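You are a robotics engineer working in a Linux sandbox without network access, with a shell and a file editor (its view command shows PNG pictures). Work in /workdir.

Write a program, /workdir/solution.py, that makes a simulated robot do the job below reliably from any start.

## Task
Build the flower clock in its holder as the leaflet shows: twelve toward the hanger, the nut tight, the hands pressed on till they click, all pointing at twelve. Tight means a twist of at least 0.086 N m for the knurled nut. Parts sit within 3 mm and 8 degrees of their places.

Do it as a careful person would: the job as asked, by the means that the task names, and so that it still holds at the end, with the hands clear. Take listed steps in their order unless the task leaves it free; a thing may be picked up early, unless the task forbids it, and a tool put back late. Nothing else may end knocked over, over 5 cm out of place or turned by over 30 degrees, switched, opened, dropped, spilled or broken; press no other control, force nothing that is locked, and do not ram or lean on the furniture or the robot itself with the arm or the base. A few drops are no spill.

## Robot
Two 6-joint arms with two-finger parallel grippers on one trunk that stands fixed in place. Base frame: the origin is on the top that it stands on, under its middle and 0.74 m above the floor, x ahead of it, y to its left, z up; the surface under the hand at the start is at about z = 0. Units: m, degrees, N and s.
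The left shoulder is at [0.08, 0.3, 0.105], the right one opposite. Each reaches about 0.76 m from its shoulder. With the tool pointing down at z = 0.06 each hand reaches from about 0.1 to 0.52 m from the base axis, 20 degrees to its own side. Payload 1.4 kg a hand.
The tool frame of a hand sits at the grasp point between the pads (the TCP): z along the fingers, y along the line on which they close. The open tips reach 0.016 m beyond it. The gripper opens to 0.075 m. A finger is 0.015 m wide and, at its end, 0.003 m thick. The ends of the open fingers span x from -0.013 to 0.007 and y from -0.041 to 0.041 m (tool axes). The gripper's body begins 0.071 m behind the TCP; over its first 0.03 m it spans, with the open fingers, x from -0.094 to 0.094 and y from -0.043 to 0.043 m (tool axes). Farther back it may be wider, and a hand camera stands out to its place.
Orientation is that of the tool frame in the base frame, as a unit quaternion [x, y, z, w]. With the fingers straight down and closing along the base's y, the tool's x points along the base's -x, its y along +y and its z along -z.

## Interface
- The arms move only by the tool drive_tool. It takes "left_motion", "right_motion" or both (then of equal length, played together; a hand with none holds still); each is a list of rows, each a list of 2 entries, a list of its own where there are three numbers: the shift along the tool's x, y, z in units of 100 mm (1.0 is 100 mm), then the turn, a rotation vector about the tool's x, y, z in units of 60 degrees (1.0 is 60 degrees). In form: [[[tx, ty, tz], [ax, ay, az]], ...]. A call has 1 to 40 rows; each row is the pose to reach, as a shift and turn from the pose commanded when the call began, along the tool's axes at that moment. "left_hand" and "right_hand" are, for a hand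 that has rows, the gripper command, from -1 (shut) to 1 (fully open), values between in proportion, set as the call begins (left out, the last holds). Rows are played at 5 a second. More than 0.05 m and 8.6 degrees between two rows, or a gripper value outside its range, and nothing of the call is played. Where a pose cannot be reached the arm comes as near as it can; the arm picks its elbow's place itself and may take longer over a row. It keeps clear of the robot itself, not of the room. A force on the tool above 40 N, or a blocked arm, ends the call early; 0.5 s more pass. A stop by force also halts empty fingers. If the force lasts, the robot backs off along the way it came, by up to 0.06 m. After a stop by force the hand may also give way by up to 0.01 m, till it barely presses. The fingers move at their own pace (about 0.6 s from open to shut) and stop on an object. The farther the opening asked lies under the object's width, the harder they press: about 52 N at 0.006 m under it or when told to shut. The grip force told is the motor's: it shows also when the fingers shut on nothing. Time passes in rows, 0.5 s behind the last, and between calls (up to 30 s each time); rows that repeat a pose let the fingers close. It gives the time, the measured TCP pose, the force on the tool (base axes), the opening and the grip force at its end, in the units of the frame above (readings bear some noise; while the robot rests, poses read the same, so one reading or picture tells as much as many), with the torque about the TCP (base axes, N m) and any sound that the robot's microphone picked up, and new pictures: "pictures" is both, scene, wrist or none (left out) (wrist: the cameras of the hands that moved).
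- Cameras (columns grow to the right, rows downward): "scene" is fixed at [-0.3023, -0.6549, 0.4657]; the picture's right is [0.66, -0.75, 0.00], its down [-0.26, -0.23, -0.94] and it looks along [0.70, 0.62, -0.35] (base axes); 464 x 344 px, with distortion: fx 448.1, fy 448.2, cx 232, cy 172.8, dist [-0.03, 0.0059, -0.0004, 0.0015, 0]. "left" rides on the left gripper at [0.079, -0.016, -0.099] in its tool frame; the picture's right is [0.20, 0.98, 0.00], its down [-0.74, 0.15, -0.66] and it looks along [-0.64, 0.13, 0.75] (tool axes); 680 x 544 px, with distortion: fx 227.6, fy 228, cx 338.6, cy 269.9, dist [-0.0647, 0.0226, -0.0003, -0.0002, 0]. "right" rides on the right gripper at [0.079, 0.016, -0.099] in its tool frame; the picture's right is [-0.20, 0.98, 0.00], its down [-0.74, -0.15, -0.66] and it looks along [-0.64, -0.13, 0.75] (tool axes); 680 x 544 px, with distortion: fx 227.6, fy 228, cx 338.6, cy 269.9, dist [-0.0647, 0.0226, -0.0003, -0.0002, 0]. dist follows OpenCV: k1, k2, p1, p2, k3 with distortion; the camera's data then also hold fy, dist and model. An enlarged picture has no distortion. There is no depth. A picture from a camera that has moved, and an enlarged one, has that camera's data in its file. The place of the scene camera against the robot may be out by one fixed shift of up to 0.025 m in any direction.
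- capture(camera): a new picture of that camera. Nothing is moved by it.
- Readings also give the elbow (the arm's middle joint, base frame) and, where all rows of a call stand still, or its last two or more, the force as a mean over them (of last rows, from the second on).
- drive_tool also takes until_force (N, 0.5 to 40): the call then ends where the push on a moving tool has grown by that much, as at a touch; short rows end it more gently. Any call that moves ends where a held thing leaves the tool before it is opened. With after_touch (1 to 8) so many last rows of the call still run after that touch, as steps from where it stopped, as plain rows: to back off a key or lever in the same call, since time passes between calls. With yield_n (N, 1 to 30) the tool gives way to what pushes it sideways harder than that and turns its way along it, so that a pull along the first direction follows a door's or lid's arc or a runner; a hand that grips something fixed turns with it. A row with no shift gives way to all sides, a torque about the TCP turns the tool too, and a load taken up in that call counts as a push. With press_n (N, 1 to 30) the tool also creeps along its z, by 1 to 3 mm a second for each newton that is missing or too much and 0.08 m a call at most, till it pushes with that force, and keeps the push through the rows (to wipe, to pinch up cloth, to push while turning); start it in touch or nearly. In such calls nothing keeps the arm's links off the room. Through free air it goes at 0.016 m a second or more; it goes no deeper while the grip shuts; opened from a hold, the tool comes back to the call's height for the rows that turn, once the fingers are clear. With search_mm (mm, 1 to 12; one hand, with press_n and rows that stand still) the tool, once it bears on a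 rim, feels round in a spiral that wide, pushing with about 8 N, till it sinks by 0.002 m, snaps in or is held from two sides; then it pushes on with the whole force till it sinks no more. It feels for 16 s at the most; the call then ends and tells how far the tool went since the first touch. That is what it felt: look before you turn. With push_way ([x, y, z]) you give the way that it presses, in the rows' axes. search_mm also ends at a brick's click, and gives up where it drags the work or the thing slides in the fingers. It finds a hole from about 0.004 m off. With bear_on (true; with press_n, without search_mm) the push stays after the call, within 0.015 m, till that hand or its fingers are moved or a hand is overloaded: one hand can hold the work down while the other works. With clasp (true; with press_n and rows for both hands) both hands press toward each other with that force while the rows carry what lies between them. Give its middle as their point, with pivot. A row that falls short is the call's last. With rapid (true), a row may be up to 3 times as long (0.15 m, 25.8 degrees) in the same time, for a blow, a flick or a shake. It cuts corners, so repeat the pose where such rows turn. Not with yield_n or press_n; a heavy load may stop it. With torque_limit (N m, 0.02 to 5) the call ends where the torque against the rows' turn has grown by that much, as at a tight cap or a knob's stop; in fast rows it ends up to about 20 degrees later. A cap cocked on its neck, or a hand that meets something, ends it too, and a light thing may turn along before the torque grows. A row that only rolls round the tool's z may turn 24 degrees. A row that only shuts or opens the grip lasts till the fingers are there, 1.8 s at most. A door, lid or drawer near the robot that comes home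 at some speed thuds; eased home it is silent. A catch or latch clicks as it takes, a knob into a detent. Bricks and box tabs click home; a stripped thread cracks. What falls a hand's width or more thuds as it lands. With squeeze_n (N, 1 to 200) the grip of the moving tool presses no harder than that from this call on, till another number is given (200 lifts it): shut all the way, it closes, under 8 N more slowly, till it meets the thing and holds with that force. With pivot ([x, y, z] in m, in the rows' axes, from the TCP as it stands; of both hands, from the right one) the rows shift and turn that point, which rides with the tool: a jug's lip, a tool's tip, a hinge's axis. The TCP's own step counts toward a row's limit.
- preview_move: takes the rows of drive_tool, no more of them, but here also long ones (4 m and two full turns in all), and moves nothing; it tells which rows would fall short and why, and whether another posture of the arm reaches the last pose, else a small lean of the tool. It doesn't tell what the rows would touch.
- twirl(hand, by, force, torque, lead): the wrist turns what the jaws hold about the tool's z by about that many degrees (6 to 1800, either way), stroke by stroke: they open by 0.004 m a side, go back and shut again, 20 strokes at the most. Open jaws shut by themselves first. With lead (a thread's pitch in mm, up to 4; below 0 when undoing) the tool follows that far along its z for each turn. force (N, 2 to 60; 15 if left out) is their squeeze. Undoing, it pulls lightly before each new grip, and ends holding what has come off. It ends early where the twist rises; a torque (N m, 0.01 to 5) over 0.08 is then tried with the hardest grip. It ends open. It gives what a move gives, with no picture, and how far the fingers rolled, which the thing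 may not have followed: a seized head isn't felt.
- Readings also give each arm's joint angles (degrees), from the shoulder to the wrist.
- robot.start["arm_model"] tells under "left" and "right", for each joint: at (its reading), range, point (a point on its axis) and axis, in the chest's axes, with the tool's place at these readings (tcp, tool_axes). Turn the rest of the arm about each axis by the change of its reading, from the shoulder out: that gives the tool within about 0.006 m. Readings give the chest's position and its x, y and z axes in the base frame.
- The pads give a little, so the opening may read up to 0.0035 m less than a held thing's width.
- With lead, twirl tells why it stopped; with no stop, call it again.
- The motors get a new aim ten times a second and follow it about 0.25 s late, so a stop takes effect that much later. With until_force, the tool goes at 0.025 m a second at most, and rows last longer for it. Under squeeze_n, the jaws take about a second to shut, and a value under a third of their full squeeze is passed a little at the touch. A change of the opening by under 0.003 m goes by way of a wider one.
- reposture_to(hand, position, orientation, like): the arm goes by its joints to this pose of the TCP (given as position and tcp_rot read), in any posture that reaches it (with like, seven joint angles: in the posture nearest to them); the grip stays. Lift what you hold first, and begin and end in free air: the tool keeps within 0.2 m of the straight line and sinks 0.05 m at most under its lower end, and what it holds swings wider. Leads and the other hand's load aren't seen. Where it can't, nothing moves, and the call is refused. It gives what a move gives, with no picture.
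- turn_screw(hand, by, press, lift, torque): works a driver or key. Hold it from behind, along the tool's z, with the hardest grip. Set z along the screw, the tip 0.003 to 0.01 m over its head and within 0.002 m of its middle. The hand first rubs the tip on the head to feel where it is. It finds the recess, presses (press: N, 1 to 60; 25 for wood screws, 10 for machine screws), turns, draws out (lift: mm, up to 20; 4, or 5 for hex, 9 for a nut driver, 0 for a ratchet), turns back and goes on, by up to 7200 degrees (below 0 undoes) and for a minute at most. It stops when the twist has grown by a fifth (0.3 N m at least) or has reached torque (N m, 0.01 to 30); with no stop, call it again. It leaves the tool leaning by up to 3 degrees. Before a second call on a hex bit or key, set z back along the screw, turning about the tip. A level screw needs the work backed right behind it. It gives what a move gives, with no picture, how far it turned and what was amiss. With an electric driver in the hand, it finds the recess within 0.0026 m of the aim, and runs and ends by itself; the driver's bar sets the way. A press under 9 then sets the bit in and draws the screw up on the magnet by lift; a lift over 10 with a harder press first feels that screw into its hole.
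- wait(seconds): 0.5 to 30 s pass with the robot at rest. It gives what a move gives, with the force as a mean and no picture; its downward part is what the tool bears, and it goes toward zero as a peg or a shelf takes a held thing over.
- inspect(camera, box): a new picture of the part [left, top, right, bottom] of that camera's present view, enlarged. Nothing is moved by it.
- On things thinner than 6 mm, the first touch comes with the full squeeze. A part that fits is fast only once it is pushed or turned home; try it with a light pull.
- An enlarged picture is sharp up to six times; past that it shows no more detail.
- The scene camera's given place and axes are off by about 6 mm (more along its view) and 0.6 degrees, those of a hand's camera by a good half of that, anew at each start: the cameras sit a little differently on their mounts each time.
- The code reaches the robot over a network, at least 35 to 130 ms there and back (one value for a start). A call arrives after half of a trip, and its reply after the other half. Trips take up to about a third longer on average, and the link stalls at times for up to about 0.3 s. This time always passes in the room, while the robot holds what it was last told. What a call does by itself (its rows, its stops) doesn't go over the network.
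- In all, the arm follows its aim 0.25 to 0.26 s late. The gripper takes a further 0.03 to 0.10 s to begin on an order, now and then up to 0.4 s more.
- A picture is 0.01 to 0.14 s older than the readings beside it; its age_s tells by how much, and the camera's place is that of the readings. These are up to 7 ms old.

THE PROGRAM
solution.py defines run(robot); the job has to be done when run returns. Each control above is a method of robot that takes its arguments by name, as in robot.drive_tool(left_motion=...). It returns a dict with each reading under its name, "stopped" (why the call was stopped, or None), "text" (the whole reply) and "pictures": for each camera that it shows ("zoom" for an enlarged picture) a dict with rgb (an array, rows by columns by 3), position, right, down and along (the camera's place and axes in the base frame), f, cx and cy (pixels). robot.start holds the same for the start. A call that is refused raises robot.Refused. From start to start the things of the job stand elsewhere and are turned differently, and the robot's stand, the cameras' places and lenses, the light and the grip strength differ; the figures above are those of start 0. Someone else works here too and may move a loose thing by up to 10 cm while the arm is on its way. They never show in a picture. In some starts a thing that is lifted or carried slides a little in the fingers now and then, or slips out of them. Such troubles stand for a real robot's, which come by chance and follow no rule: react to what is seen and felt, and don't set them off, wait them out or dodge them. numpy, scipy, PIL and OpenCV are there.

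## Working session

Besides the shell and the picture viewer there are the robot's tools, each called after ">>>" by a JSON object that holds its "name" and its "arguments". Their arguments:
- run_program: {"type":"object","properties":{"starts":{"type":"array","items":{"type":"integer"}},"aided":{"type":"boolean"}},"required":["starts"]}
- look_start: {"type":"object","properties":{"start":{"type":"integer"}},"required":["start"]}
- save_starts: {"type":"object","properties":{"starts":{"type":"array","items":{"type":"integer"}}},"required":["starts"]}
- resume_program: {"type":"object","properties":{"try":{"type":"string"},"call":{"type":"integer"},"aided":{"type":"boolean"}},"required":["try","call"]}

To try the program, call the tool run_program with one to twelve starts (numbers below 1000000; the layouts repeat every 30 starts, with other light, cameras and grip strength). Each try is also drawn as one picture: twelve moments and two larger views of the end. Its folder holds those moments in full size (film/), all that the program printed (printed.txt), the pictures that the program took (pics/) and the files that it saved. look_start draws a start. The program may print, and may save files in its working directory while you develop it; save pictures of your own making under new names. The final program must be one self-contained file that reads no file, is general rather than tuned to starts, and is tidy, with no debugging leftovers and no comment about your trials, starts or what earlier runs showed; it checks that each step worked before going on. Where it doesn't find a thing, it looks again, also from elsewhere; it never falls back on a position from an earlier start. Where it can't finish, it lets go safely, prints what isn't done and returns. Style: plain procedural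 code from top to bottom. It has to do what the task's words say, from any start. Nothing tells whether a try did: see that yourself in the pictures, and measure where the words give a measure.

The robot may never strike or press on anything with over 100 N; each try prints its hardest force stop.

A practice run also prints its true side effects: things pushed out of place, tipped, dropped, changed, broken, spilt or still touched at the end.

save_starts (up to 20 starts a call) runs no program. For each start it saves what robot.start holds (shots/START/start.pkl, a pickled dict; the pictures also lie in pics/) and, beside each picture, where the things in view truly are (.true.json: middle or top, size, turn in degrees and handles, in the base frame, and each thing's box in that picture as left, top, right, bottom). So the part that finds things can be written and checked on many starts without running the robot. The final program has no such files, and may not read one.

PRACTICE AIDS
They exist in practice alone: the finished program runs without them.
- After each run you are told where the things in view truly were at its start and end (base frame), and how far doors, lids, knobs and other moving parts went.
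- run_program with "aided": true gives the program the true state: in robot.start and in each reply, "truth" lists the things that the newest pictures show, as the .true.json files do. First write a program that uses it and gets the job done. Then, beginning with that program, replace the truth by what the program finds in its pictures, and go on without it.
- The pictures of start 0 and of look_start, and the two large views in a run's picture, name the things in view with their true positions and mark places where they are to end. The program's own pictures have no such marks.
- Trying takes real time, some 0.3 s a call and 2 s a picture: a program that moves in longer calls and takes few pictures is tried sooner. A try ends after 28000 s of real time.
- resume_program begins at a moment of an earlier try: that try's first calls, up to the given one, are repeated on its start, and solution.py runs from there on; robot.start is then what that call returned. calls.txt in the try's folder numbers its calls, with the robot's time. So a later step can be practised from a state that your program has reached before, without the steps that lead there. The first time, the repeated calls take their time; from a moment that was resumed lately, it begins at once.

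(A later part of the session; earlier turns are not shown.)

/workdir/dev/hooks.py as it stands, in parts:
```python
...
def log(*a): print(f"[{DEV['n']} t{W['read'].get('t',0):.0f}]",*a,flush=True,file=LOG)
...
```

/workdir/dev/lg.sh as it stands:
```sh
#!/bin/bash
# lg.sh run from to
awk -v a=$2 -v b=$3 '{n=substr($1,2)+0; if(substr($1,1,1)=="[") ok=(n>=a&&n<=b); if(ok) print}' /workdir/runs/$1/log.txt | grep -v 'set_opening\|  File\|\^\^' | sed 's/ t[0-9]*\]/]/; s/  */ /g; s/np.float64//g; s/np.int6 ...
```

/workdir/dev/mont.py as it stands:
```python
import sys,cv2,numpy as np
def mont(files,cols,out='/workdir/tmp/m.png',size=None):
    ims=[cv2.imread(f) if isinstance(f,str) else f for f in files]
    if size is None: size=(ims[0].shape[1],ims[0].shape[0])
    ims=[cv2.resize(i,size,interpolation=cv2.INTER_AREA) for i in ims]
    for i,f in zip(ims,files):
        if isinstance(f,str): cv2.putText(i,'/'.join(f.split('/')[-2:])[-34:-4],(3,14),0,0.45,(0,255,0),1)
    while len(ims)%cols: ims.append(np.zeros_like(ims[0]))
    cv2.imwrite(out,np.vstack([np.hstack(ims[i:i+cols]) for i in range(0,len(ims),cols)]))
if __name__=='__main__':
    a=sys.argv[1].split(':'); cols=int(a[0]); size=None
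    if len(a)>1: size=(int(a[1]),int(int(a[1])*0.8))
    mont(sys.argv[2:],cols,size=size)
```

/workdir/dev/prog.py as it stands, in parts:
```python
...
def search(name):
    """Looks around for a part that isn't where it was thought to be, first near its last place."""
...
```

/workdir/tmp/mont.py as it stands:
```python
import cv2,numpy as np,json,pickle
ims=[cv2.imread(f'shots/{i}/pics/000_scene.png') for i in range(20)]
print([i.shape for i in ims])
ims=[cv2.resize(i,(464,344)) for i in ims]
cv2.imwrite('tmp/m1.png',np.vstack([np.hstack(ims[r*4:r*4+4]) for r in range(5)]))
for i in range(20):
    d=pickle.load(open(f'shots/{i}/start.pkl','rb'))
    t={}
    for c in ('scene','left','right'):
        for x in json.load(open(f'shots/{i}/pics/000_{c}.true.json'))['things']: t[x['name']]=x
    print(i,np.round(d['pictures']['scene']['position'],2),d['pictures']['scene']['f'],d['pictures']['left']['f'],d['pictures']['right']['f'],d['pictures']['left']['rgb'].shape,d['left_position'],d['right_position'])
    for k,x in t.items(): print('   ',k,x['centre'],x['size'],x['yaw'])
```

```bash
cd /workdir && for r in 33 36 38 43 44; do echo == $r; grep  "CHECK" runs/017_start$r/log.txt; done; a=$(grep "CHECKPOINT nuton" runs/017_start36/log.txt | sed 's/.*call \([0-9]*\).*/\1/'); b=$(grep "CHECKPOINT nut " runs/017_start36/log.txt | sed 's/.*call \([0-9]*\).*/\1/'); dev/lg.sh 017_start36 $a $((b+40)) 260 | grep "nut_stroke\|  F\| F \|dial_turn\|turn_dial\|CALL\|choose"
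```

```text
== 33
[206 t214] === CHECKPOINT spac call 206 real 478s
[356 t395] === CHECKPOINT nuton call 356 real 910s
[579 t829] === CHECKPOINT nut call 579 real 1981s
== 36
[187 t210] === CHECKPOINT spac call 187 real 446s
[352 t434] === CHECKPOINT nuton call 352 real 961s
[591 t1027] === CHECKPOINT nut call 591 real 2416s
== 38
[211 t217] === CHECKPOINT spac call 211 real 497s
[369 t412] === CHECKPOINT nuton call 369 real 971s
[585 t927] === CHECKPOINT nut call 585 real 2344s
== 43
[196 t204] === CHECKPOINT spac call 196 real 461s
[391 t442] === CHECKPOINT nuton call 391 real 987s
[611 t899] === CHECKPOINT nut call 611 real 2100s
== 44
[193 t193] === CHECKPOINT spac call 193 real 434s
[379 t399] === CHECKPOINT nuton call 379 real 941s
[596 t798] === CHECKPOINT nut call 596 real 1959s
[352] choose_turner -> ('left', -45, 90) 
[362] dial_turn L -> 16.495281761429354 
[366] dial_turn L -> 16.238223836191317 
[373] turn_dial L (11 calls) -> 
[374] dial_turn L -> 1.0173323543157538 
[383] nut_stroke L -> 
[384] dial_turn L -> 0.3262642636134681 
[384] F [-0.2, 1.4, -1.5] [-0.01, -0.01, -0.05] q6 -81.03063971124655 xyz[ 0. 0.01 76.8 ] yaw0.0 tilt0.0
[392] nut_stroke L -> 
[393] dial_turn L -> 0.9664270279648993 
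[393] F [-0.5, 0.0, -0.7] [-0.01, -0.01, -0.01] q6 -81.07843377750442 xyz[ 0. 0.02 76.87] yaw0.0 tilt0.0
[400] nut_stroke L -> 
[401] dial_turn L -> 0.5854873600909848 
[401] F [0.4, 1.0, -0.2] [0.04, -0.01, -0.07] q6 -81.43853006533118 xyz[ 0.01 0.02 76.91] yaw0.0 tilt0.0
[407] nut_stroke L -> 
[408] dial_turn L -> 0.32637097959942757 
[408] F [0.0, 1.0, -0.1] [-0.02, 0.0, 0.03] q6 -81.65454631487012 xyz[ 0.02 0.01 76.57] yaw-0.0 tilt0.0
[415] nut_stroke L -> 
[416] dial_turn L -> 0.06003701473412524 
[416] F [0.0, 1.4, -0.4] [-0.03, -0.03, -0.02] q6 -81.33523372197546 xyz[ 0.02 0.01 76.32] yaw-0.0 tilt0.1
[422] nut_stroke L -> 
[423] dial_turn L -> -0.45547817564328985 
[423] F [-0.5, 0.2, -1.2] [-0.03, -0.02, -0.02] q6 -81.62977822575597 xyz[ 0.02 0.01 75.9 ] yaw-0.0 tilt0.1
[430] nut_stroke L -> 
[431] dial_turn L -> -0.5006175939468365 
[431] F [0.5, -0.4, 0.4] [0.0, 0.04, -0.03] q6 -81.36465126415577 xyz[ 0.02 0.01 75.33] yaw-0.0 tilt0.1
[438] nut_stroke L -> 
[439] dial_turn L -> 0.3265294802270671 
[439] F [0.1, -0.5, -0.3] [-0.01, -0.01, -0.05] q6 -81.42248986735753 xyz[ 0.02 0. 74.92] yaw-0.0 tilt0.2
[446] nut_stroke L -> 
[447] dial_turn L -> 0.04475334895171074 
[447] F [1.6, -0.3, 0.3] [0.0, 0.05, 0.01] q6 -81.3599262075735 xyz[-0.38 -0.81 75.02] yaw-0.0 tilt1.6
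[454] nut_stroke L -> 
[455] dial_turn L -> -0.7867780367158453 
[455] F [1.6, -0.4, 0.6] [-0.01, -0.04, -0.03] q6 -81.28650724045958 xyz[-0.28 -0.68 74.57] yaw-0.1 tilt0.8
[463] nut_stroke L -> 
[464] dial_turn L -> 0.04459342359434639 
[464] F [0.2, 1.4, -1.6] [-0.02, -0.07, 0.0] q6 -81.74679657878488 xyz[-0.24 -0.59 74.04] yaw-0.1 tilt0.7
[472] nut_stroke L -> 
[473] dial_turn L -> -1.6847391325692704 
[473] F [-0.9, 0.6, -1.3] [0.01, 0.01, -0.03] q6 -81.43271867080546 xyz[-0.39 -0.82 74.02] yaw-0.1 tilt0.9
[480] nut_stroke L -> 
[481] dial_turn L -> -4.286486270615241 
[481] F [0.5, 0.1, 0.7] [0.02, -0.01, -0.01] q6 -81.30984907180111 xyz[-0.41 -0.84 73.67] yaw-0.1 tilt1.1
[489] nut_stroke L -> 
[490] dial_turn L -> -5.212395567134593 
[490] F [-0.5, 0.4, -0.1] [-0.01, 0.03, 0.0] q6 -81.81232916018035 xyz[-0.42 -0.85 73.4 ] yaw-0.1 tilt1.3
[497] nut_stroke L -> 
[498] dial_turn L -> -7.492970030788446 
[498] F [0.1, -0.7, -0.4] [-0.02, -0.01, -0.01] q6 -81.29515851861808 xyz[-0.45 -0.88 73.18] yaw-0.1 tilt1.4
[504] nut_stroke L -> 
[505] dial_turn L -> -8.894175958205919 
[505] F [0.4, -0.6, 1.6] [0.0, 0.01, 0.0] q6 -81.22472019496483 xyz[-0.46 -0.91 73.03] yaw-0.1 tilt1.5
[509] CALL drive_tool stopped in row 5 (left hand): the torque grew by the amount asked; the commanded pose is now the measured one ['stopped in row 5 (left hand): the torque grew by the amount asked; the commanded pose is now the measured one']
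[512] nut_stroke L -> stopped in row 5 (left hand): the torque grew by the amount asked; the commanded pose is now the measured one 
[513] dial_turn L -> -8.561252957639693 
[513] F [0.3, -1.8, 0.8] [0.01, 0.03, -0.01] q6 63.28155283154189 xyz[-0.32 -0.69 73. ] yaw-0.1 tilt1.4
[520] nut_stroke L -> 
[521] dial_turn L -> -10.180234946503527 
[521] F [0.2, -1.0, 0.9] [-0.01, -0.03, 0.03] q6 -81.01032900117688 xyz[-0.31 -0.68 73.04] yaw-0.2 tilt1.4
[525] CALL drive_tool stopped in row 5 (left hand): the torque grew by the amount asked; the commanded pose is now the measured one ['stopped in row 5 (left hand): the torque grew by the amount asked; the commanded pose is now the measured one']
[528] nut_stroke L -> stopped in row 5 (left hand): the torque grew by the amount asked; the commanded pose is now the measured one 
[529] dial_turn L -> -9.782396207359177 
[529] F [-0.5, 0.8, 0.9] [0.01, 0.06, 0.02] q6 64.95618120237927 xyz[-0.29 -0.65 73.01] yaw-0.2 tilt1.4
[538] nut_stroke L -> 
[539] dial_turn L -> -11.460948765808547 
[539] F [-1.1, -0.2, 0.6] [0.03, 0.0, 0.0] q6 -80.87564440840492 xyz[-0.33 -0.7 72.86] yaw-0.2 tilt1.4
[545] nut_stroke L -> 
[546] dial_turn L -> -12.325915827763648 
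[546] F [-0.6, 0.0, 0.5] [-0.02, 0.02, -0.05] q6 -81.1411226792101 xyz[-0.34 -0.72 72.85] yaw-0.2 tilt1.4
[550] CALL drive_tool stopped in row 6 (left hand): the torque grew by the amount asked; the commanded pose is now the measured one ['stopped in row 6 (left hand): the torque grew by the amount asked; the commanded pose is now the measured one']
[553] nut_stroke L -> stopped in row 6 (left hand): the torque grew by the amount asked; the commanded pose is now the measured one 
[554] dial_turn L -> -12.163620002569036 
[554] F [-0.7, -0.3, 0.2] [0.0, -0.02, -0.01] q6 61.45132075914092 xyz[-0.31 -0.67 72.97] yaw-0.2 tilt1.4
[562] nut_stroke L -> 
[563] dial_turn L -> -13.185388696199455 
[563] F [-0.5, 1.4, -0.7] [0.01, 0.0, 0.0] q6 -80.88707756343956 xyz[-0.33 -0.69 72.87] yaw-0.2 tilt1.4
[567] CALL drive_tool stopped in row 12 (left hand): the torque grew by the amount asked; the commanded pose is now the measured one ['stopped in row 12 (left hand): the torque grew by the amount asked; the commanded pose is now the measured one']
[570] nut_stroke L -> stopped in row 12 (left hand): the torque grew by the amount asked; the commanded pose is now the measured one 
[571] dial_turn L -> -12.8304750096973 
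[571] F [0.9, -1.1, 1.3] [0.01, 0.0, -0.02] q6 26.2976498791167 xyz[-0.31 -0.67 72.94] yaw-0.2 tilt1.5
[577] CALL drive_tool stopped in row 5 (left hand): the torque grew by the amount asked; the commanded pose is now the measured one ['stopped in row 5 (left hand): the torque grew by the amount asked; the commanded pose is now the measured one']
[580] nut_stroke L -> stopped in row 5 (left hand): the torque grew by the amount asked; the commanded pose is now the measured one 
[581] dial_turn L -> -13.711785533176737 
[581] F [0.1, 0.3, -0.1] [-0.01, 0.01, 0.02] q6 27.215428597854526 xyz[-0.1 -0.32 72.09] yaw-0.2 tilt1.3
[585] CALL drive_tool stopped in row 5 (left hand): the torque grew by the amount asked; the commanded pose is now the measured one ['stopped in row 5 (left hand): the torque grew by the amount asked; the commanded pose is now the measured one']
[588] nut_stroke L -> stopped in row 5 (left hand): the torque grew by the amount asked; the commanded pose is now the measured one 
[589] dial_turn L -> -14.220013498229292 
[589] F [0.4, 0.8, 0.3] [0.0, 0.0, 0.01] q6 26.180414666179086 xyz[-0.04 -0.23 72.1 ] yaw-0.2 tilt1.3
[592] dial_turn L -> -14.44517234557858 
[596] dial_turn L -> -14.238424389660254 
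[603] turn_dial L (11 calls) -> 
[604] dial_turn L -> -5.557607660135647 
[608] dial_turn L -> -5.681293517175177 
[615] turn_dial L (11 calls) -> 
[616] dial_turn L -> -3.05753197068775 
[620] dial_turn L -> -3.1301682706200125 
[627] turn_dial L (11 calls) -> 
[628] dial_turn L -> -0.7169742522439999 
```

```bash
cd /workdir && cat > dev/nutlog.py <<'E'
import sys,re
for r in sys.argv[1:]:
    on=False; row=''
    print('==',r)
    for l in open(f'/workdir/runs/{r}/log.txt'):
        if 'CHECKPOINT nuton' in l: on=True
        if not on: continue
        if 'choose_top_grip' in l: break
        if 'nut_stroke' in l: row+=' S'+('!' if 'stopped' in l else '')
        if 'turn_dial' in l: row+=' TD'
        m=re.search(r' F \[.*q6 (\S+) xyz\[\s*(\S+)\s+(\S+)\s+(\S+?)\s*\]',l)
        if m: row+=f' q{float(m[1]):.0f} z{float(m[4]):.1f}'
        if 'TRUTH' in l:
            n=re.search(r'knurled nut: c\[([^\]]*)\] z\[([^\]]*)\] yaw(\S+)',l); d=re.search(r'flowered dial: .*? yaw(\S+)',l)
            row+=(f" true z{float(n[1].split()[2])-4:.1f} ny{float(n[3]):.0f}" if n else '')+(f" d{float(d[1])+90:.0f}" if d else '')
            print(l.split()[0][1:],row,end=' |'); row=''
    print()
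E
python3 dev/nutlog.py 017_start{33,36,38,43,44}; grep TRUTH runs/017_start36/log.txt | sed -n 12p
```

```text
== 017_start33
366  d-2 |376  S q-79 z76.9 true z76.0 ny151 d-3 |383  S q-79 z77.0 true z75.0 ny-28 d-3 |390  S q-79 z76.9 true z75.0 ny152 d-3 |397  S q-79 z76.8 true z74.0 ny-28 d-3 |404  S q-80 z76.5 true z74.0 ny151 d-3 |411  S q-79 z76.3 true z73.0 ny-29 d-4 |419  S q-79 z75.8 true z73.0 ny151 d-4 |426  S q-79 z75.6 true z72.0 ny-29 d-3 |433  S q-80 z75.3 true z72.0 ny150 d-3 |440  S q-79 z76.4 true z71.0 ny-30 d-4 |449  S q-79 z75.6 true z71.0 ny151 d-4 |457  S q-79 z75.6 true z70.0 ny-29 d-5 |466  S! q51 z75.3 true z70.0 ny-54 d-5 |475  S! q73 z74.9 true z70.0 ny-64 d-6 |483  S! q70 z74.7 true z70.0 ny-66 d-7 |491  S! q81 z74.7 true z70.0 ny-64 d-5 |499  S! q69 z74.7 true z70.0 ny-66 d-7 |507  S! q69 z74.8 true z70.0 ny-66 d-7 |516  S! q64 z74.7 true z70.0 ny-68 d-7 |524  S! q81 z74.4 true z70.0 ny-66 d-6 |532  S! q65 z74.4 true z70.0 ny-70 d-7 |540  S! q82 z74.3 true z70.0 ny-68 d-6 |548  S! q65 z74.2 true z70.0 ny-70 d-8 |560  S! q82 z74.5 true z70.0 ny-69 d-6 |569  S! q29 z71.6 true z70.0 ny-71 d-8 |577  S! q29 z72.4 true z70.0 ny-72 d-9 |580  true z70.0 ny-72 d-9 |593  TD true z70.0 ny-69 d-5 |605  TD true z70.0 ny-66 d-2 |606  true z70.0 ny-66 d-2 |618  S! q28 z72.7 true z70.0 ny-68 d-3 |
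== 017_start36
362  d17 |374  TD d1 |384  S q-81 z76.8 true z76.0 ny134 d0 |393  S q-81 z76.9 true z75.0 ny-44 d1 |401  S q-81 z76.9 true z75.0 ny137 d0 |408  S q-82 z76.6 true z74.0 ny-43 d0 |416  S q-81 z76.3 true z74.0 ny139 d0 |423  S q-82 z75.9 true z73.0 ny-38 d-1 |431  S q-81 z75.3 true z73.0 ny145 d-1 |439  S q-81 z74.9 true z72.0 ny-28 d0 |447  S q-81 z75.0 true z72.0 ny153 d0 |455  S q-81 z74.6 true z71.0 ny-26 d-1 |464  S q-82 z74.0 true z71.0 ny154 d0 |473  S q-81 z74.0 true z70.0 ny-26 d-2 |481  S q-81 z73.7 true z70.0 ny-64 d-5 |490  S q-82 z73.4 true z70.0 ny-67 d-6 |498  S q-81 z73.2 true z70.0 ny-71 d-8 |505  S q-81 z73.0 true z70.0 ny-73 d-9 |513  S! q63 z73.0 true z70.0 ny-73 d-8 |521  S q-81 z73.0 true z70.0 ny-76 d-10 |529  S! q65 z73.0 true z70.0 ny-75 d-10 |539  S q-81 z72.9 true z70.0 ny-78 d-12 |546  S q-81 z72.8 true z70.0 ny-80 d-13 |554  S! q61 z73.0 true z70.0 ny-80 d-12 |563  S q-81 z72.9 true z70.0 ny-82 d-14 |571  S! q26 z72.9 true z70.0 ny-82 d-13 |581  S! q27 z72.1 true z70.0 ny-84 d-14 |589  S! q26 z72.1 true z70.0 ny-85 d-14 |592  true z70.0 ny-85 d-14 |604  TD true z70.0 ny-77 d-5 |616  TD true z70.0 ny-76 d-3 |628  TD true z70.0 ny-75 d-1 |639  S! q26 z72.5 true z70.0 ny-78 d-3 |
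== 017_start38
373  d1 |384  S q-81 z76.7 true z76.0 ny121 d0 |391  S q-81 z76.7 true z75.0 ny-59 d-1 |399  S q-81 z76.5 true z75.0 ny121 d0 |406  S q-81 z76.3 true z74.0 ny-59 d-1 |413  S q-81 z76.0 true z74.0 ny120 d-2 |421  S q-81 z75.7 true z73.0 ny-60 d-2 |428  S q-81 z75.9 true z73.0 ny120 d-2 |435  S q-81 z77.0 true z72.0 ny-60 d-3 |442  S q-81 z76.5 true z72.0 ny119 d-3 |449  S q-81 z76.6 true z71.0 ny-62 d-3 |456  S q-81 z76.3 true z71.0 ny118 d-3 |463  S q-81 z75.7 true z70.0 ny-60 d-5 |472  S! q-14 z75.1 true z70.0 ny-78 d-6 |480  S q-80 z74.7 true z70.0 ny-84 d-9 |488  S! q57 z74.3 true z70.0 ny-84 d-9 |496  S! q58 z74.4 true z70.0 ny-85 d-9 |504  S! q54 z74.4 true z70.0 ny-85 d-9 |513  S q-80 z74.3 true z70.0 ny-89 d-12 |521  S! q53 z74.3 true z70.0 ny-89 d-11 |529  S! q48 z74.2 true z70.0 ny-90 d-11 |539  S! q52 z74.2 true z70.0 ny-90 d-12 |547  S! q78 z74.2 true z70.0 ny-90 d-11 |555  S q-82 z74.1 true z70.0 ny-92 d-13 |564  S! q50 z73.9 true z70.0 ny-93 d-13 |573  S! q27 z72.3 true z70.0 ny-94 d-14 |583  S! q28 z73.6 true z70.0 ny-94 d-14 |586  true z70.0 ny-94 d-14 |598  TD true z70.0 ny-88 d-7 |612  TD true z70.0 ny-87 d-4 |623  TD true z70.0 ny-85 d-1 |634  S! q26 z74.3 true z70.0 ny-88 d-3 |
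== 017_start43
395  d0 |407  S q-79 z77.0 true z76.0 ny92 d-1 |416  S q-79 z77.1 true z75.0 ny-86 d-2 |424  S q-79 z76.9 true z75.0 ny94 d-2 |431  S q-79 z76.7 true z74.0 ny-86 d-2 |438  S q-79 z76.5 true z74.0 ny94 d-2 |446  S q-79 z76.2 true z73.0 ny-86 d-2 |453  S q-79 z75.9 true z73.0 ny94 d-2 |460  S q-80 z75.4 true z72.0 ny-85 d-2 |469  S q-80 z76.3 true z72.0 ny82 d-4 |476  S q-80 z76.0 true z71.0 ny-98 d-3 |484  S q-80 z75.5 true z71.0 ny81 d-3 |491  S q-79 z75.4 true z70.0 ny-98 d-5 |499  S! q69 z75.3 true z70.0 ny-113 d-6 |507  S! q82 z75.5 true z70.0 ny-111 d-4 |516  S! q63 z75.3 true z70.0 ny-118 d-5 |524  S! q81 z75.2 true z70.0 ny-116 d-4 |532  S! q82 z75.4 true z70.0 ny-115 d-4 |540  S! q60 z75.5 true z70.0 ny-118 d-5 |548  S! q23 z75.4 true z70.0 ny-125 d-7 |556  S q-78 z75.3 true z70.0 ny-130 d-10 |566  S! q13 z75.2 true z70.0 ny-131 d-9 |574  S q-79 z75.2 true z70.0 ny-135 d-11 |583  S! q80 z74.8 true z70.0 ny-135 d-12 |591  S! q80 z74.7 true z70.0 ny-135 d-11 |601  S! q28 z73.4 true z70.0 ny-136 d-12 |609  S! q29 z74.2 true z70.0 ny-137 d-13 |612  true z70.0 ny-137 d-13 |625  TD true z70.0 ny-130 d-5 |637  TD true z70.0 ny-128 d-2 |638  true z70.0 ny-128 d-2 |649  S! q28 z74.9 true z70.0 ny-130 d-4 |
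== 017_start44
383  d-3 |394  S q-83 z77.0 true z76.0 ny136 d-4 |401  S q-84 z77.1 true z75.0 ny-44 d-4 |408  S q-83 z77.0 true z75.0 ny136 d-4 |415  S q-83 z76.8 true z74.0 ny-45 d-5 |423  S q-83 z76.5 true z74.0 ny135 d-5 |431  S q-83 z76.2 true z73.0 ny-45 d-5 |439  S q-83 z75.8 true z73.0 ny135 d-5 |448  S q-84 z75.4 true z72.0 ny-46 d-5 |455  S q-84 z75.0 true z72.0 ny134 d-5 |463  S q-83 z74.6 true z71.0 ny-46 d-6 |470  S q-83 z74.5 true z71.0 ny135 d-6 |477  S q-83 z74.6 true z70.0 ny-46 d-8 |485  S! q66 z74.3 true z70.0 ny-62 d-7 |494  S! q63 z74.2 true z70.0 ny-71 d-8 |503  S! q79 z74.0 true z70.0 ny-74 d-7 |511  S! q78 z74.2 true z70.0 ny-79 d-7 |519  S! q78 z74.3 true z70.0 ny-83 d-7 |527  S! q79 z74.2 true z70.0 ny-87 d-7 |535  S! q79 z74.4 true z70.0 ny-88 d-8 |543  S! q77 z74.3 true z70.0 ny-87 d-7 |551  S! q78 z73.9 true z70.0 ny-88 d-8 |559  S! q78 z73.9 true z70.0 ny-89 d-8 |567  S! q77 z73.5 true z70.0 ny-90 d-8 |577  S! q78 z73.3 true z70.0 ny-90 d-8 |586  S! q25 z72.3 true z70.0 ny-91 d-10 |594  S! q25 z73.5 true z70.0 ny-91 d-10 |597  true z70.0 ny-91 d-10 |610  TD true z70.0 ny-88 d-5 |622  TD true z70.0 ny-87 d-3 |634  TD true z70.0 ny-85 d-1 |645  S! q24 z73.5 true z70.0 ny-87 d-3 |
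[408 t562]    TRUTH knurled nut: c[305.  40.  78.] z[0.074, 0.082] yaw-43.0 tilt0  | flowered dial: c[306.  40.  68.] z[0.068, 0.069] yaw-90.0 tilt0  | brass washer: c[306.  40.  70.] z[0.069, 0.07] yaw-64.0 tilt0 
```

```bash
cd /workdir && dev/lg.sh 017_start40 262 345 220; grep -n "" runs/017_start40/printed.txt | tail -30 | cut -c1-250
```

```text
[262] pic 261 l x1.0 H+78 M-51 hB-4 dial+68
[262] pic 262 l x2.7 H+85 dial+74/74/73 dial+84
[262] study_dial L -> True 
[262] STEP dial True xyz[-0.1 0.17 66.84] yaw52.2 tilt0.4
[262] TRUTH dial: c[305. 40. 68.] z[0.068, 0.069] yaw-37.0 tilt0 
[262] choose_top_grip washer -> ((1.198804111095946), 'right', (45), 10) 
[265] travel L -> 
[269] travel R -> 
[271] pic 270 r x1.0 H+82 dB+75 hB+99 dial+92 wash+86
[271] pic 271 r x5.9 wash+70/95
[271] study R washer -> True 
[272] move R -> miss[ 1.12 1.76 -0.16] rot[-0.36 -0.42 0.08] 
[274] pic 273 r x1.0 H-52 dB-54 hB+100 dial+88 wash+73
[274] pic 274 r x5.7 wash+89
[274] study R washer -> True 
[275] move R -> miss[1.88 0.32 1.73] rot[ 0.1 -0.41 -0.37] 
[276] pic 276 r x5.6 wash+93
[276] study R washer -> True 
[277] trim R -> True miss[-0.17 0.49 0.15] 
[280] pic 280 r x5.6 wash+82/90
[280] study R washer -> True 
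[281] move R -> miss[-3.48 -1.22 -2.78] rot[-0.04 0.79 0.02] wash xyz[ 26.09 -250.42 37.16] yaw-24.3 tilt4.5 inhand[-0.28 0.02 16.48] w17.5
[282] pic 282 r x5.6 wash+85
[282] study R washer -> True wash xyz[ 26.14 -250.39 37.29] yaw-24.3 tilt4.7 inhand[-0.26 0.03 16.45] w17.5
[286] CALL drive_tool stopped in row 12 (right hand): the held thing L the tool; the commanded pose is now the measured one ['heard: thud', 'stopped in row 12 (right hand): the held thing left the tool; the commanded pos
[287] MISHAP the washer slipped out of the fingers
[287] TRUTH washer: c[345. -37. 1.] z[0.0, 0.002] yaw-107.0 tilt0 
[290] travel R -> 
[292] pic 291 r x1.0 M+72 hB+55 dial+62
[292] pic 292 r x5.9 wash-46
[292] find_near R washer hands board -> False 
[293] find_near R washer movement -> False 
[294] pic 294 r x3.1 wash-28 wash-41
[294] find_near R washer -> False 
[295] pic 295 r x3.0 wash-31 wash-39
[295] find_near R washer -> False 
[296] pic 296 r x5.7 wash-27
[296] find_near R washer -> False 
[296] find_loose washer -> False 
[299] travel R -> 
[302] travel L -> 
[304] pic 303 l x1.0 H+67 M+56 hB+56 dial+76
[304] find_near L washer hands board -> False 
[305] find_near L washer movement -> False 
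[306] pic 306 l x3.6 wash-39 wash-33
[306] find_near L washer -> False 
[307] pic 307 l x3.3 wash-25 wash-17
[307] find_near L washer -> False 
[308] pic 308 l x3.1 wash-33 wash-25
[308] find_near L washer -> False 
[308] find_loose washer -> False 
[311] travel L -> 
[314] travel R -> 
[316] pic 315 r x1.0 H+98 hB+99 dial+87 hB+100
[316] pic 316 r x5.8 wash-45
[316] find_near R washer hands board -> False 
[317] pic 317 r x5.5 wash+91
[317] find_near R washer -> True 
[317] find_loose washer -> True 
[317] search washer (30 calls) -> 
[317] choose_top_grip washer -> ((0.6673667495940445), 'left', (-90), 0) 
[320] travel R -> 
[324] travel L -> 
[326] pic 325 l x1.0 M+79 hB+75 dial+63 wash-0
[326] pic 326 l x5.9 wash-0/0/0
[326] study L washer -> False 
[326] MISHAP the washer is not where it was
[326] TRUTH washer: c[345. -37. 1.] z[0.0, 0.002] yaw-107.0 tilt0 
[329] travel L -> 
[332] travel R -> 
[334] pic 333 r x1.0 M+95 hB+56 dial+72
[334] pic 334 r x5.9 wash-46
[334] find_near R washer hands board -> False 
[335] pic 335 r x5.6 wash+96
[335] find_near R washer -> True 
[335] find_loose washer -> True 
[335] search washer -> 
[335] choose_top_grip washer -> ((0.3332707085387537), 'left', (-90), 0) 
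[338] travel R -> 
[341] travel L -> 
[343] pic 342 l x1.0 M+86 hB+62 dial+62 wash-0
[343] pic 343 l x5.8 wash-0/0/0
[343] study L washer -> False 
[343] MISHAP the washer is not where it was
[343] TRUTH washer: c[345. -37. 1.] z[0.0, 0.002] yaw-107.0 tilt0 
Traceback (most recent call last):
<run_path>.Unfinished: washer
1:spac@190 MISHAP the brass washer slipped out of the fingers; retry brass washer; MISHAP the brass washer is not where it was; retry brass washer; MISHAP the brass washer is not where it was; retry brass washer; EXC Unfinished('brass washer')
```

```bash
cd /workdir && dev/lg.sh 017_start33 440 460 220; ls runs/017_start33/v04[4-6]*; rm -f tmp/m.png; python3 dev/mont.py 2 runs/017_start33/v0442.jpg runs/017_start33/v0449.jpg runs/017_start33/v0451.jpg runs/017_start33/v0459.jpg
```

```text
[440] pic 440 l x1.0 H+87 M+64 hB+58 dial+92
[440] dial_turn L -> -3.311140043399347 
[440] F [-2.3, 1.7, -1.9] [-0.01, -0.02, -0.02] q6 -79.4471004938457 xyz[-0.86 -1.84 76.43] yaw-0.0 tilt3.1
[440] TRUTH nut: c[355. 90. 75.] z[0.071, 0.079] yaw-30.0 tilt0 | dial: c[355. 90. 68.] z[0.068, 0.069] yaw-94.0 tilt0 | washer: c[355. 90. 70.] z[0.069, 0.07] yaw-33.0 tilt0 
[441] swing L -> 
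[442] pic 442 l x4.7 M+86 nut+98
[442] study_shaft L nut -> True 
[444] trim L -> True miss[-1.24 -0.26 -0.35] 
[446] swing L -> 
[448] nut_stroke L -> 
[449] pic 449 l x1.0 H+86 M+71 hB-53 dial+91
[449] dial_turn L -> -3.3937813891085877 
[449] F [-0.8, 0.7, -0.7] [-0.02, 0.0, -0.01] q6 -79.4841444244158 xyz[-0.87 -1.69 75.58] yaw0.3 tilt2.7
[449] TRUTH nut: c[355. 90. 75.] z[0.071, 0.079] yaw151.0 tilt0 | dial: c[355. 90. 68.] z[0.068, 0.069] yaw-94.0 tilt0 | washer: c[355. 90. 70.] z[0.069, 0.07] yaw-33.0 tilt0 
[450] swing L -> 
[451] pic 451 l x4.8 M+86 nut+100
[451] study_shaft L nut -> True 
[452] trim L -> True miss[-0.31 -0.95 0.18] 
[454] swing L -> 
[456] nut_stroke L -> 
[457] pic 457 l x1.0 H+89 M-50 hB-50 dial+95
[457] dial_turn L -> -5.191303521721024 
[457] F [-0.1, 1.2, 0.5] [0.03, -0.02, -0.03] q6 -78.99713475815811 xyz[-0.99 -1.82 75.57] yaw0.2 tilt2.9
[457] TRUTH nut: c[355. 90. 74.] z[0.07, 0.078] yaw-29.0 tilt0 | dial: c[355. 90. 68.] z[0.068, 0.069] yaw-95.0 tilt0 | washer: c[355. 90. 70.] z[0.069, 0.07] yaw-35.0 tilt0 
[458] swing L -> 
[459] pic 459 l x4.7 M+93 nut+100
[459] study_shaft L nut -> True 
[460] trim L -> True miss[ 0.14 -1.49 0.67] 
runs/017_start33/v0440.jpg
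runs/017_start33/v0442.jpg
runs/017_start33/v0449.jpg
runs/017_start33/v0451.jpg
runs/017_start33/v0457.jpg
runs/017_start33/v0459.jpg
runs/017_start33/v0466.jpg
runs/017_start33/v0468.jpg
```

View /workdir/tmp/m.png

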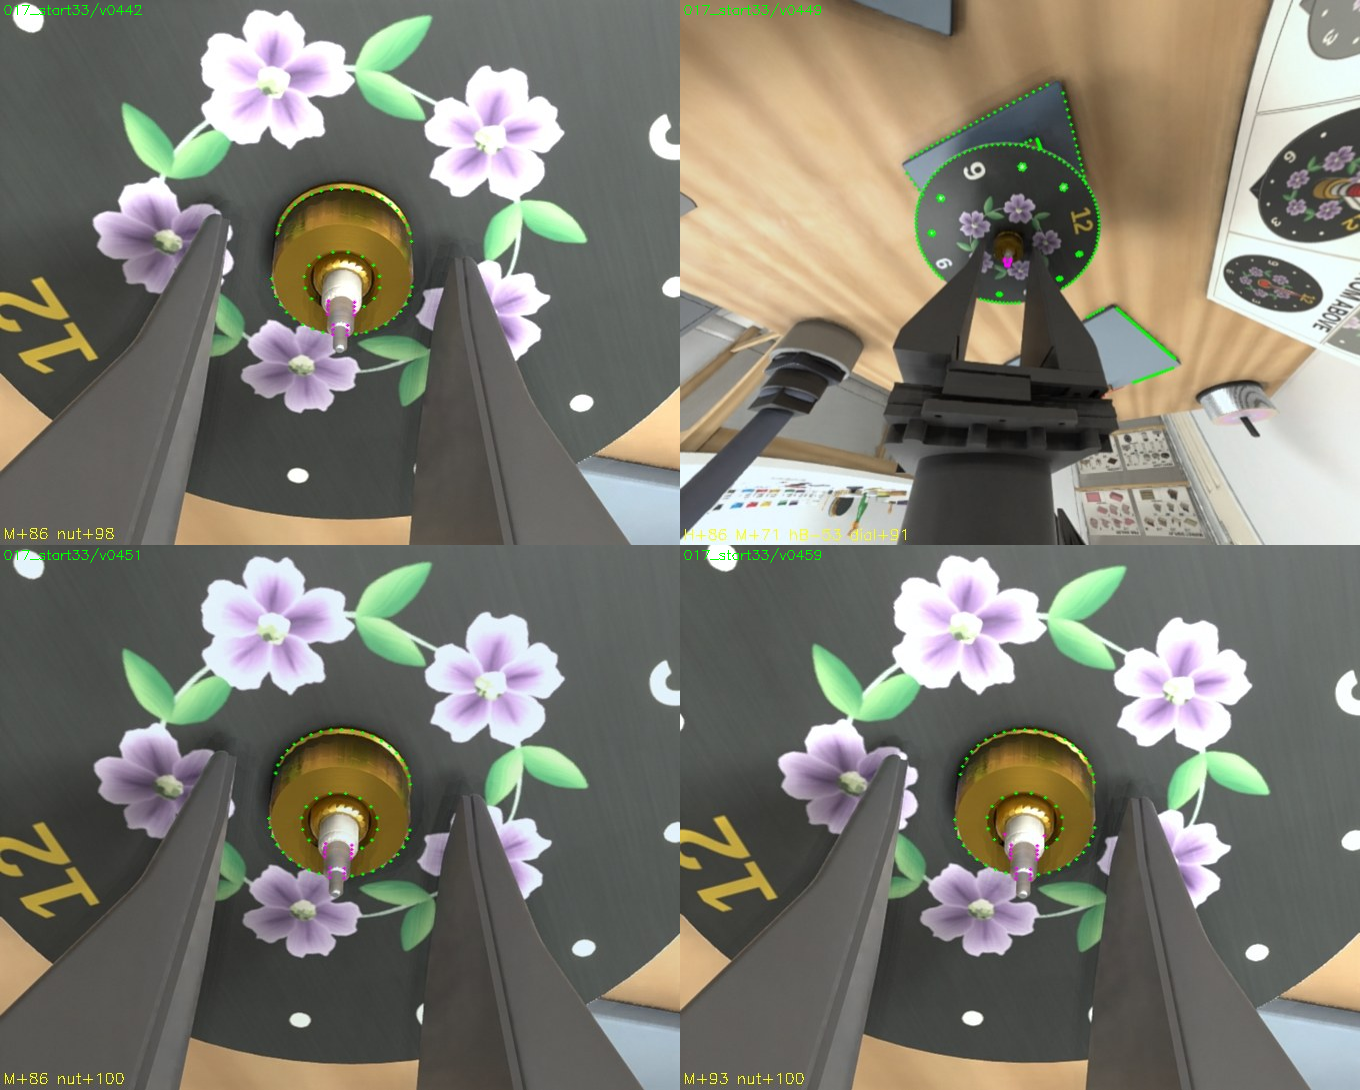

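```bash
cd /workdir && dev/lg.sh 017_start43 650 900 190 | grep -v "^\[[0-9]*\] study\|travel" | head -120
```

```text
[650] move L -> miss[-1.31 2.48 -3.13] rot[0.53 1.02 0.12] 
[650] choose_top_grip hour hand -> ((1.1328541015837208), 'right', 0, 10) 
[661] pic 660 r x1.0 H+58 hB+78 dial+58 hour+91
[661] pic 661 r x4.8 hour+86
[662] move R -> miss[ 0.29 0.66 -0.73] rot[0.07 0.35 0.19] 
[664] pic 663 r x1.0 H+76 hB+82 dial-0 hour+87
[664] pic 664 r x4.4 hour+77/78/80
[665] move R -> miss[-0.18 -0.24 -0.59] rot[-0.05 -0.03 0.04] 
[666] pic 666 r x4.2 hour+69/74/82
[668] trim R -> True miss[-0.5 -0.01 -0.54] 
[671] pic 671 r x4.2 hour+70/70/72
[672] move R -> miss[-1.7 -1.47 -1.85] rot[ 0.25 0.32 -0.02] hour xyz[ -29.48 -221.52 37.36] yaw-12.9 tilt0.5 inhand[-0.17 -0.01 17.59] w11.1
[673] pic 673 r x4.2 hour+73/73/74
[679] pic 678 r x1.0 H+82 M+56 dB+97 hB+65 dial+97
[679] pic 679 r x5.0 M+50 hour+63/58/73
[682] pic 681 r x1.0 H+82 M-31 dB+100 hB-49 dial+91
[682] pic 682 r x5.1 M+94 hour+63/63/63
[684] trim R -> True miss[-0.47 0.02 0.11] hour xyz[ -0.59 -0.11 107.86] yaw0.3 tilt3.5 inhand[-1.16 -0.46 18.18] w10.6
[688] sink R -> True dz0.1 lag[ 0.02 1.22 -0.01 0.18 0.12 0.01] hour xyz[-0.15 0.41 89.15] yaw0.3 tilt1.8 inhand[-1.16 -0.46 18.18] w10.6
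[690] pic 689 r x1.0 H+80 dB+100 hB+57 dial+95
[690] pic 690 r x4.7 hour+48/57/54
[690] trim R -> True miss[ 0.08 0.06 -0. ] hour xyz[ 0.19 0.18 89.29] yaw1.2 tilt2.6 inhand[-1.19 -0.56 18.14] w10.6
[694] sink R -> True dz-1.2 lag[-0.01 1.49 -0.11 0.27 -0.09 -0.01] hour xyz[ 0.73 0.33 80.8 ] yaw1.2 tilt2.9 inhand[-1.19 -0.56 18.14] w10.6
[695] pic 695 r x4.5 M+67 hour-46/52/32
[696] move R -> miss[-1.41 -1.51 2.1 ] rot[ 0.11 0. -0. ] hour xyz[ -0.73 -1.67 108.1 ] yaw1.2 tilt3.0 inhand[-1.19 -0.56 18.14] w10.6
[698] pic 697 r x1.0 H+85 M+75 dB+91 hB-46 dial+82
[698] pic 698 r x5.1 M-25 hour+68/75/78
[701] pic 700 r x1.0 H+76 M-30 dB+100 hB-53 dial+83
[701] pic 701 r x5.0 M+80 hour-48/44/51
[706] trim R -> True miss[ 0.57 0.05 -1.69] hour xyz[ 0.65 0.14 98.83] yaw0.1 tilt2.6 inhand[-1.41 -0.61 18.46] w10.6
[709] sink R -> True dz0.3 lag[ 0.03 1.23 -0.14 0.19 -0.01 0.04] hour xyz[ 1.03 0.04 89.32] yaw0.1 tilt1.7 inhand[-1.41 -0.61 18.46] w10.6
[711] pic 710 r x1.0 H+81 dB+100 hB-46 dial+81
[711] pic 711 r x4.7 hour-46/50/45
[716] trim R -> True miss[ 0.27 -0.05 0.68] hour xyz[ 0.38 0.08 90.32] yaw0.1 tilt1.3 inhand[-1.41 -0.61 18.46] w10.6
[719] sink R -> True dz0.3 lag[-0.09 1.63 -0.34 0.42 -0.28 0.05] hour xyz[ 0.78 0. 82.33] yaw0.2 tilt1.2 inhand[-1.41 -0.61 18.46] w10.6
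[720] pic 720 r x4.5 M+100 hour-29/37/47
[721] move R -> miss[ 0.01 -0.89 0.14] rot[ 0. -0.12 -0.01] hour xyz[ 0.79 -1.18 106.15] yaw0.2 tilt1.3 inhand[-1.41 -0.61 18.46] w10.6
[723] pic 722 r x1.0 H+91 M+69 dB+100 hB-43 dial+84
[723] pic 723 r x5.1 M+94 hour+59/57/71
[726] pic 725 r x1.0 H+76 M-25 dB+100 hB-44 dial+80
[726] pic 726 r x5.1 M+88 hour+68/65/65
[730] trim R -> True miss[-0.1 -0.41 1.03] hour xyz[ -0.15 -0.46 107.12] yaw-0.3 tilt3.5 inhand[-1.6 -0.43 18.71] w10.6
[735] sink R -> False dz2.7 lag[-0.04 2.13 -0.18 0.16 -0.14 -0.11] hour xyz[ 0.07 -0.61 91.74] yaw-0.4 tilt1.5 inhand[-1.6 -0.43 18.71] w10.6
[737] pic 736 r x1.0 H-46 dB+96 hB-48 dial+88
[737] pic 737 r x4.8 hour+56/56/58
[742] trim R -> False miss[ 0.75 -0.17 -4.78] hour xyz[ 0.9 -0. 87.19] yaw-0.1 tilt0.7 inhand[-1.61 -0.51 18.78] w10.6
[747] sink R -> True dz-0.3 lag[ 0.06 1.72 -0.31 0.49 -0.08 -0.16] hour xyz[ 1.99 0.26 81.69] yaw-0.4 tilt0.8 inhand[-1.61 -0.51 18.78] w10.6
[748] pic 748 r x4.5 M+80 hour-33/42/46
[749] move R -> miss[-0.37 -0.57 1.77] rot[-0. -0. -0.] hour xyz[ 1.54 -0.33 107.77] yaw-0.4 tilt0.8 inhand[-1.61 -0.51 18.78] w10.6
[751] pic 750 r x1.0 H+91 M-44 dB+100 hB-43 dial+87
[751] pic 751 r x5.1 M+88 hour+59/67/68
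[754] pic 753 r x1.0 H+79 M+56 dB+100 hB-41 dial+85
[754] pic 754 r x5.0 M-31 hour+59/56/67
[757] pic 756 r x1.0 H+83 M-50 dB+100 hB-35 dial+86
[757] pic 757 r x5.1 M+83 hour+62/70/72
[758] trim R -> True miss[-0.37 0.3 -0. ] hour xyz[ -0.4 0.26 104.41] yaw0.1 tilt2.6 inhand[-1.84 -0.95 19.22] w10.6
[766] sink R -> False dz1.5 lag[-0.09 2.45 -0.46 0.45 0.01 -0.03] hour xyz[-0.79 0.71 90.54] yaw0.2 tilt0.9 inhand[-1.84 -0.95 19.22] w10.6
[768] pic 767 r x1.0 H+76 dB+98 hB-11 dial+82
[768] pic 768 r x4.8 hour+76/79/78
[773] trim R -> False miss[-0.24 0.52 0.61] hour xyz[-0.1 0.68 92.1 ] yaw0.5 tilt1.0 inhand[-1.91 -0.98 19.32] w10.6
[776] sink R -> True dz-3.4 lag[-0.09 1.22 -0.03 0.48 -0.36 -0.02] hour xyz[ 1.35 1.42 78.56] yaw0.5 tilt1.4 inhand[-1.91 -0.98 19.32] w10.6
[777] pic 777 r x4.5 M-14 hour+77/64/71
[777] sink R -> True dz-0.1 lag[-0.09 1.22 -0.03 0.48 -0.36 -0.02] hour xyz[ 1.33 1.38 78.42] yaw0.7 tilt1.8 inhand[-1.92 -1.02 19.45] w10.6
[777] sink R -> True dz-0.1 lag[-0.09 1.22 -0.03 0.48 -0.36 -0.02] hour xyz[ 1.33 1.38 78.42] yaw0.7 tilt1.8 inhand[-1.92 -1.02 19.45] w10.6
[777] sink R -> True dz-0.1 lag[-0.09 1.22 -0.03 0.48 -0.36 -0.02] hour xyz[ 1.33 1.38 78.42] yaw0.7 tilt1.8 inhand[-1.92 -1.02 19.45] w10.6
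[777] sink R -> True dz-0.1 lag[-0.09 1.22 -0.03 0.48 -0.36 -0.02] hour xyz[ 1.33 1.38 78.42] yaw0.7 tilt1.8 inhand[-1.92 -1.02 19.45] w10.6
[780] move R -> miss[-0.73 -1.36 -1.36] rot[0.08 0.13 0.01] 
[782] pic 781 r x1.0 H+88 M-43 dB+100 hB+56 dial+85 hour-46
[782] pic 782 r x4.7 M+79 hour-47/49/52
[782] MISHAP the hour hand is not on its seat
[782] TRUTH hour hand: c[316. 48. 83.] z[0.079, 0.087] yaw-55.0 tilt5 
[790] pic 789 l x1.0 H+81 M+62 hB+71 dial+70
[790] pic 790 l x4.7 hour+77
[790] find_near L hour hand movement -> True 
[790] search hour hand -> 
[790] choose_top_grip hour hand -> ((0.1888878769838883), 'right', 0, 10) 
[798] pic 797 r x1.0 H+84 M-29 dB+100 hB-54 dial+87 hour+73
[798] pic 798 r x4.9 hour+67/98
[799] move R -> miss[-0.39 -2.36 -3.24] rot[0.42 0.61 0.1 ] 
[801] pic 800 r x1.0 H+92 M-36 dB+99 hB-34 dial+84 hour+86
[801] pic 801 r x4.3 hour+90
[802] move R -> miss[-0.83 -2.14 -4.35] rot[ 0.3 0.72 -0.13] 
[803] pic 803 r x4.1 hour+89
[807] trim R -> True miss[ 0.27 0.57 -0.28] 
[810] pic 810 r x4.2 hour+89
[811] move R -> miss[0.53 0.27 0.16] rot[ 0.04 -0.11 0. ] hour xyz[ 0.11 0.1 106.02] yaw34.9 tilt4.3 inhand[ 0.75 -0. 17.73] w11.1
[812] pic 812 r x4.2 hour+76/72/74
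[817] pic 816 r x1.0 H+71 M-14 dB+97 hB+60 dial+92
[817] pic 817 r x5.0 M+93 hour+71/71/67
[820] trim R -> True miss[-0.55 0.41 -1.69] hour xyz[-0.49 0.47 99.92] yaw0.1 tilt2.2 inhand[ 0.62 0.17 17.85] w11.0
[825] sink R -> True dz-3.7 lag[-0.11 0.83 0.02 -0.06 -0.01 -0.02] hour xyz[-1.29 0.43 85.3 ] yaw0.2 tilt0.6 inhand[ 0.62 0.17 17.85] w11.0
[827] pic 826 r x1.0 H-31 dB+96 hB+68 dial+84
[827] pic 827 r x4.6 hour+75/73/74
[828] trim R -> True miss[-0.09 -0.06 0.49] hour xyz[-0.06 -0.02 86.52] yaw0.1 tilt0.5 inhand[ 0.61 0.2 17.86] w11.0
[830] sink R -> True dz-0.7 lag[ 0.07 1.18 -0.15 0.08 0.03 -0.09] hour xyz[ 0.07 -0.6 81.26] yaw-0.1 tilt0.5 inhand[ 0.61 0.2 17.86] w11.0
[831] pic 831 r x4.5 M-33 hour+89
[834] CALL drive_tool None ['heard: snap']
[834] sink R -> False dz2.3 lag[ 0.04 1.94 -0.07 0.09 0. 0.04] hour xyz[ 0.34 -0.72 80.83] yaw-0.1 tilt0.3 inhand[ 0.62 0.2 17.89] w11.0
[837] move R -> miss[ 0. -0.28 0.34] rot[ 0.11 -0. -0.01] 
[839] pic 838 r x1.0 H+80 M-50 dB+100 hB+59 dial+62 hour+93
[839] pic 839 r x4.6 M+100 hour+100
[839] let_go R hour hand -> True xyz[ 0.05 -0.07 80.68] yaw-0.0 tilt1.5 
[839] STEP hour hand True xyz[ 0.05 -0.07 80.68] yaw-0.0 tilt1.5
[839] TRUTH hour hand: c[319. 40. 82.] z[0.08, 0.085] yaw-90.0 tilt0 
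[839] choose_top_grip minute hand -> ((1.1327541366324714), 'right', 0, 10) 
[846] pic 845 r x1.0 hB+82 dial-0 minu+91
[846] pic 846 r x4.3 minu+85/87
[847] move R -> miss[-1.89 0.27 -2.22] rot[0.26 0.64 0.01] 
[849] pic 848 r x1.0 hB+92 dial-0 minu+66
[849] pic 849 r x3.8 minu+67/66/78
[850] move R -> miss[-0.86 0.11 1.81] rot[-0.08 0.14 -0.04] 
[851] pic 851 r x3.8 minu+77/79/78
[857] trim R -> True miss[-0.56 -0.04 0.22] 
[860] pic 860 r x3.7 minu+65/69/69
[861] move R -> miss[-1.8 -0.29 -0.66] rot[-0.01 0.01 -0.11] minu xyz[ -42.38 -278.85 37.9 ] yaw-12.3 tilt0.8 inhand[-0.65 -0.06 18.64] w11.2
[862] pic 862 r x3.7 minu+64/78/74
[867] pic 866 r x1.0 H+87 M-25 dB+100 hB+66 dial+76
[867] pic 867 r x5.1 M+92 minu+68/77/67
[873] trim R -> False miss[-0.26 -1.1 0.32] minu xyz[ -0.32 -1.19 106.37] yaw0.5 tilt1.9 inhand[-1.31 -0.2 19.06] w11.2
[875] sink R -> True dz-2.1 lag[ 0.05 0.5 0.15 -0.1 0.04 0.1 ] minu xyz[ 0.09 -1.44 91.94] yaw0.6 tilt0.2 inhand[-1.31 -0.2 19.06] w11.2
```

```bash
cd /workdir && rm -f tmp/m.png; python3 dev/mont.py 3:520 runs/017_start43/v0{671,682,690,695,711,720,777,782,831}.jpg
```

```text
(no output)
```

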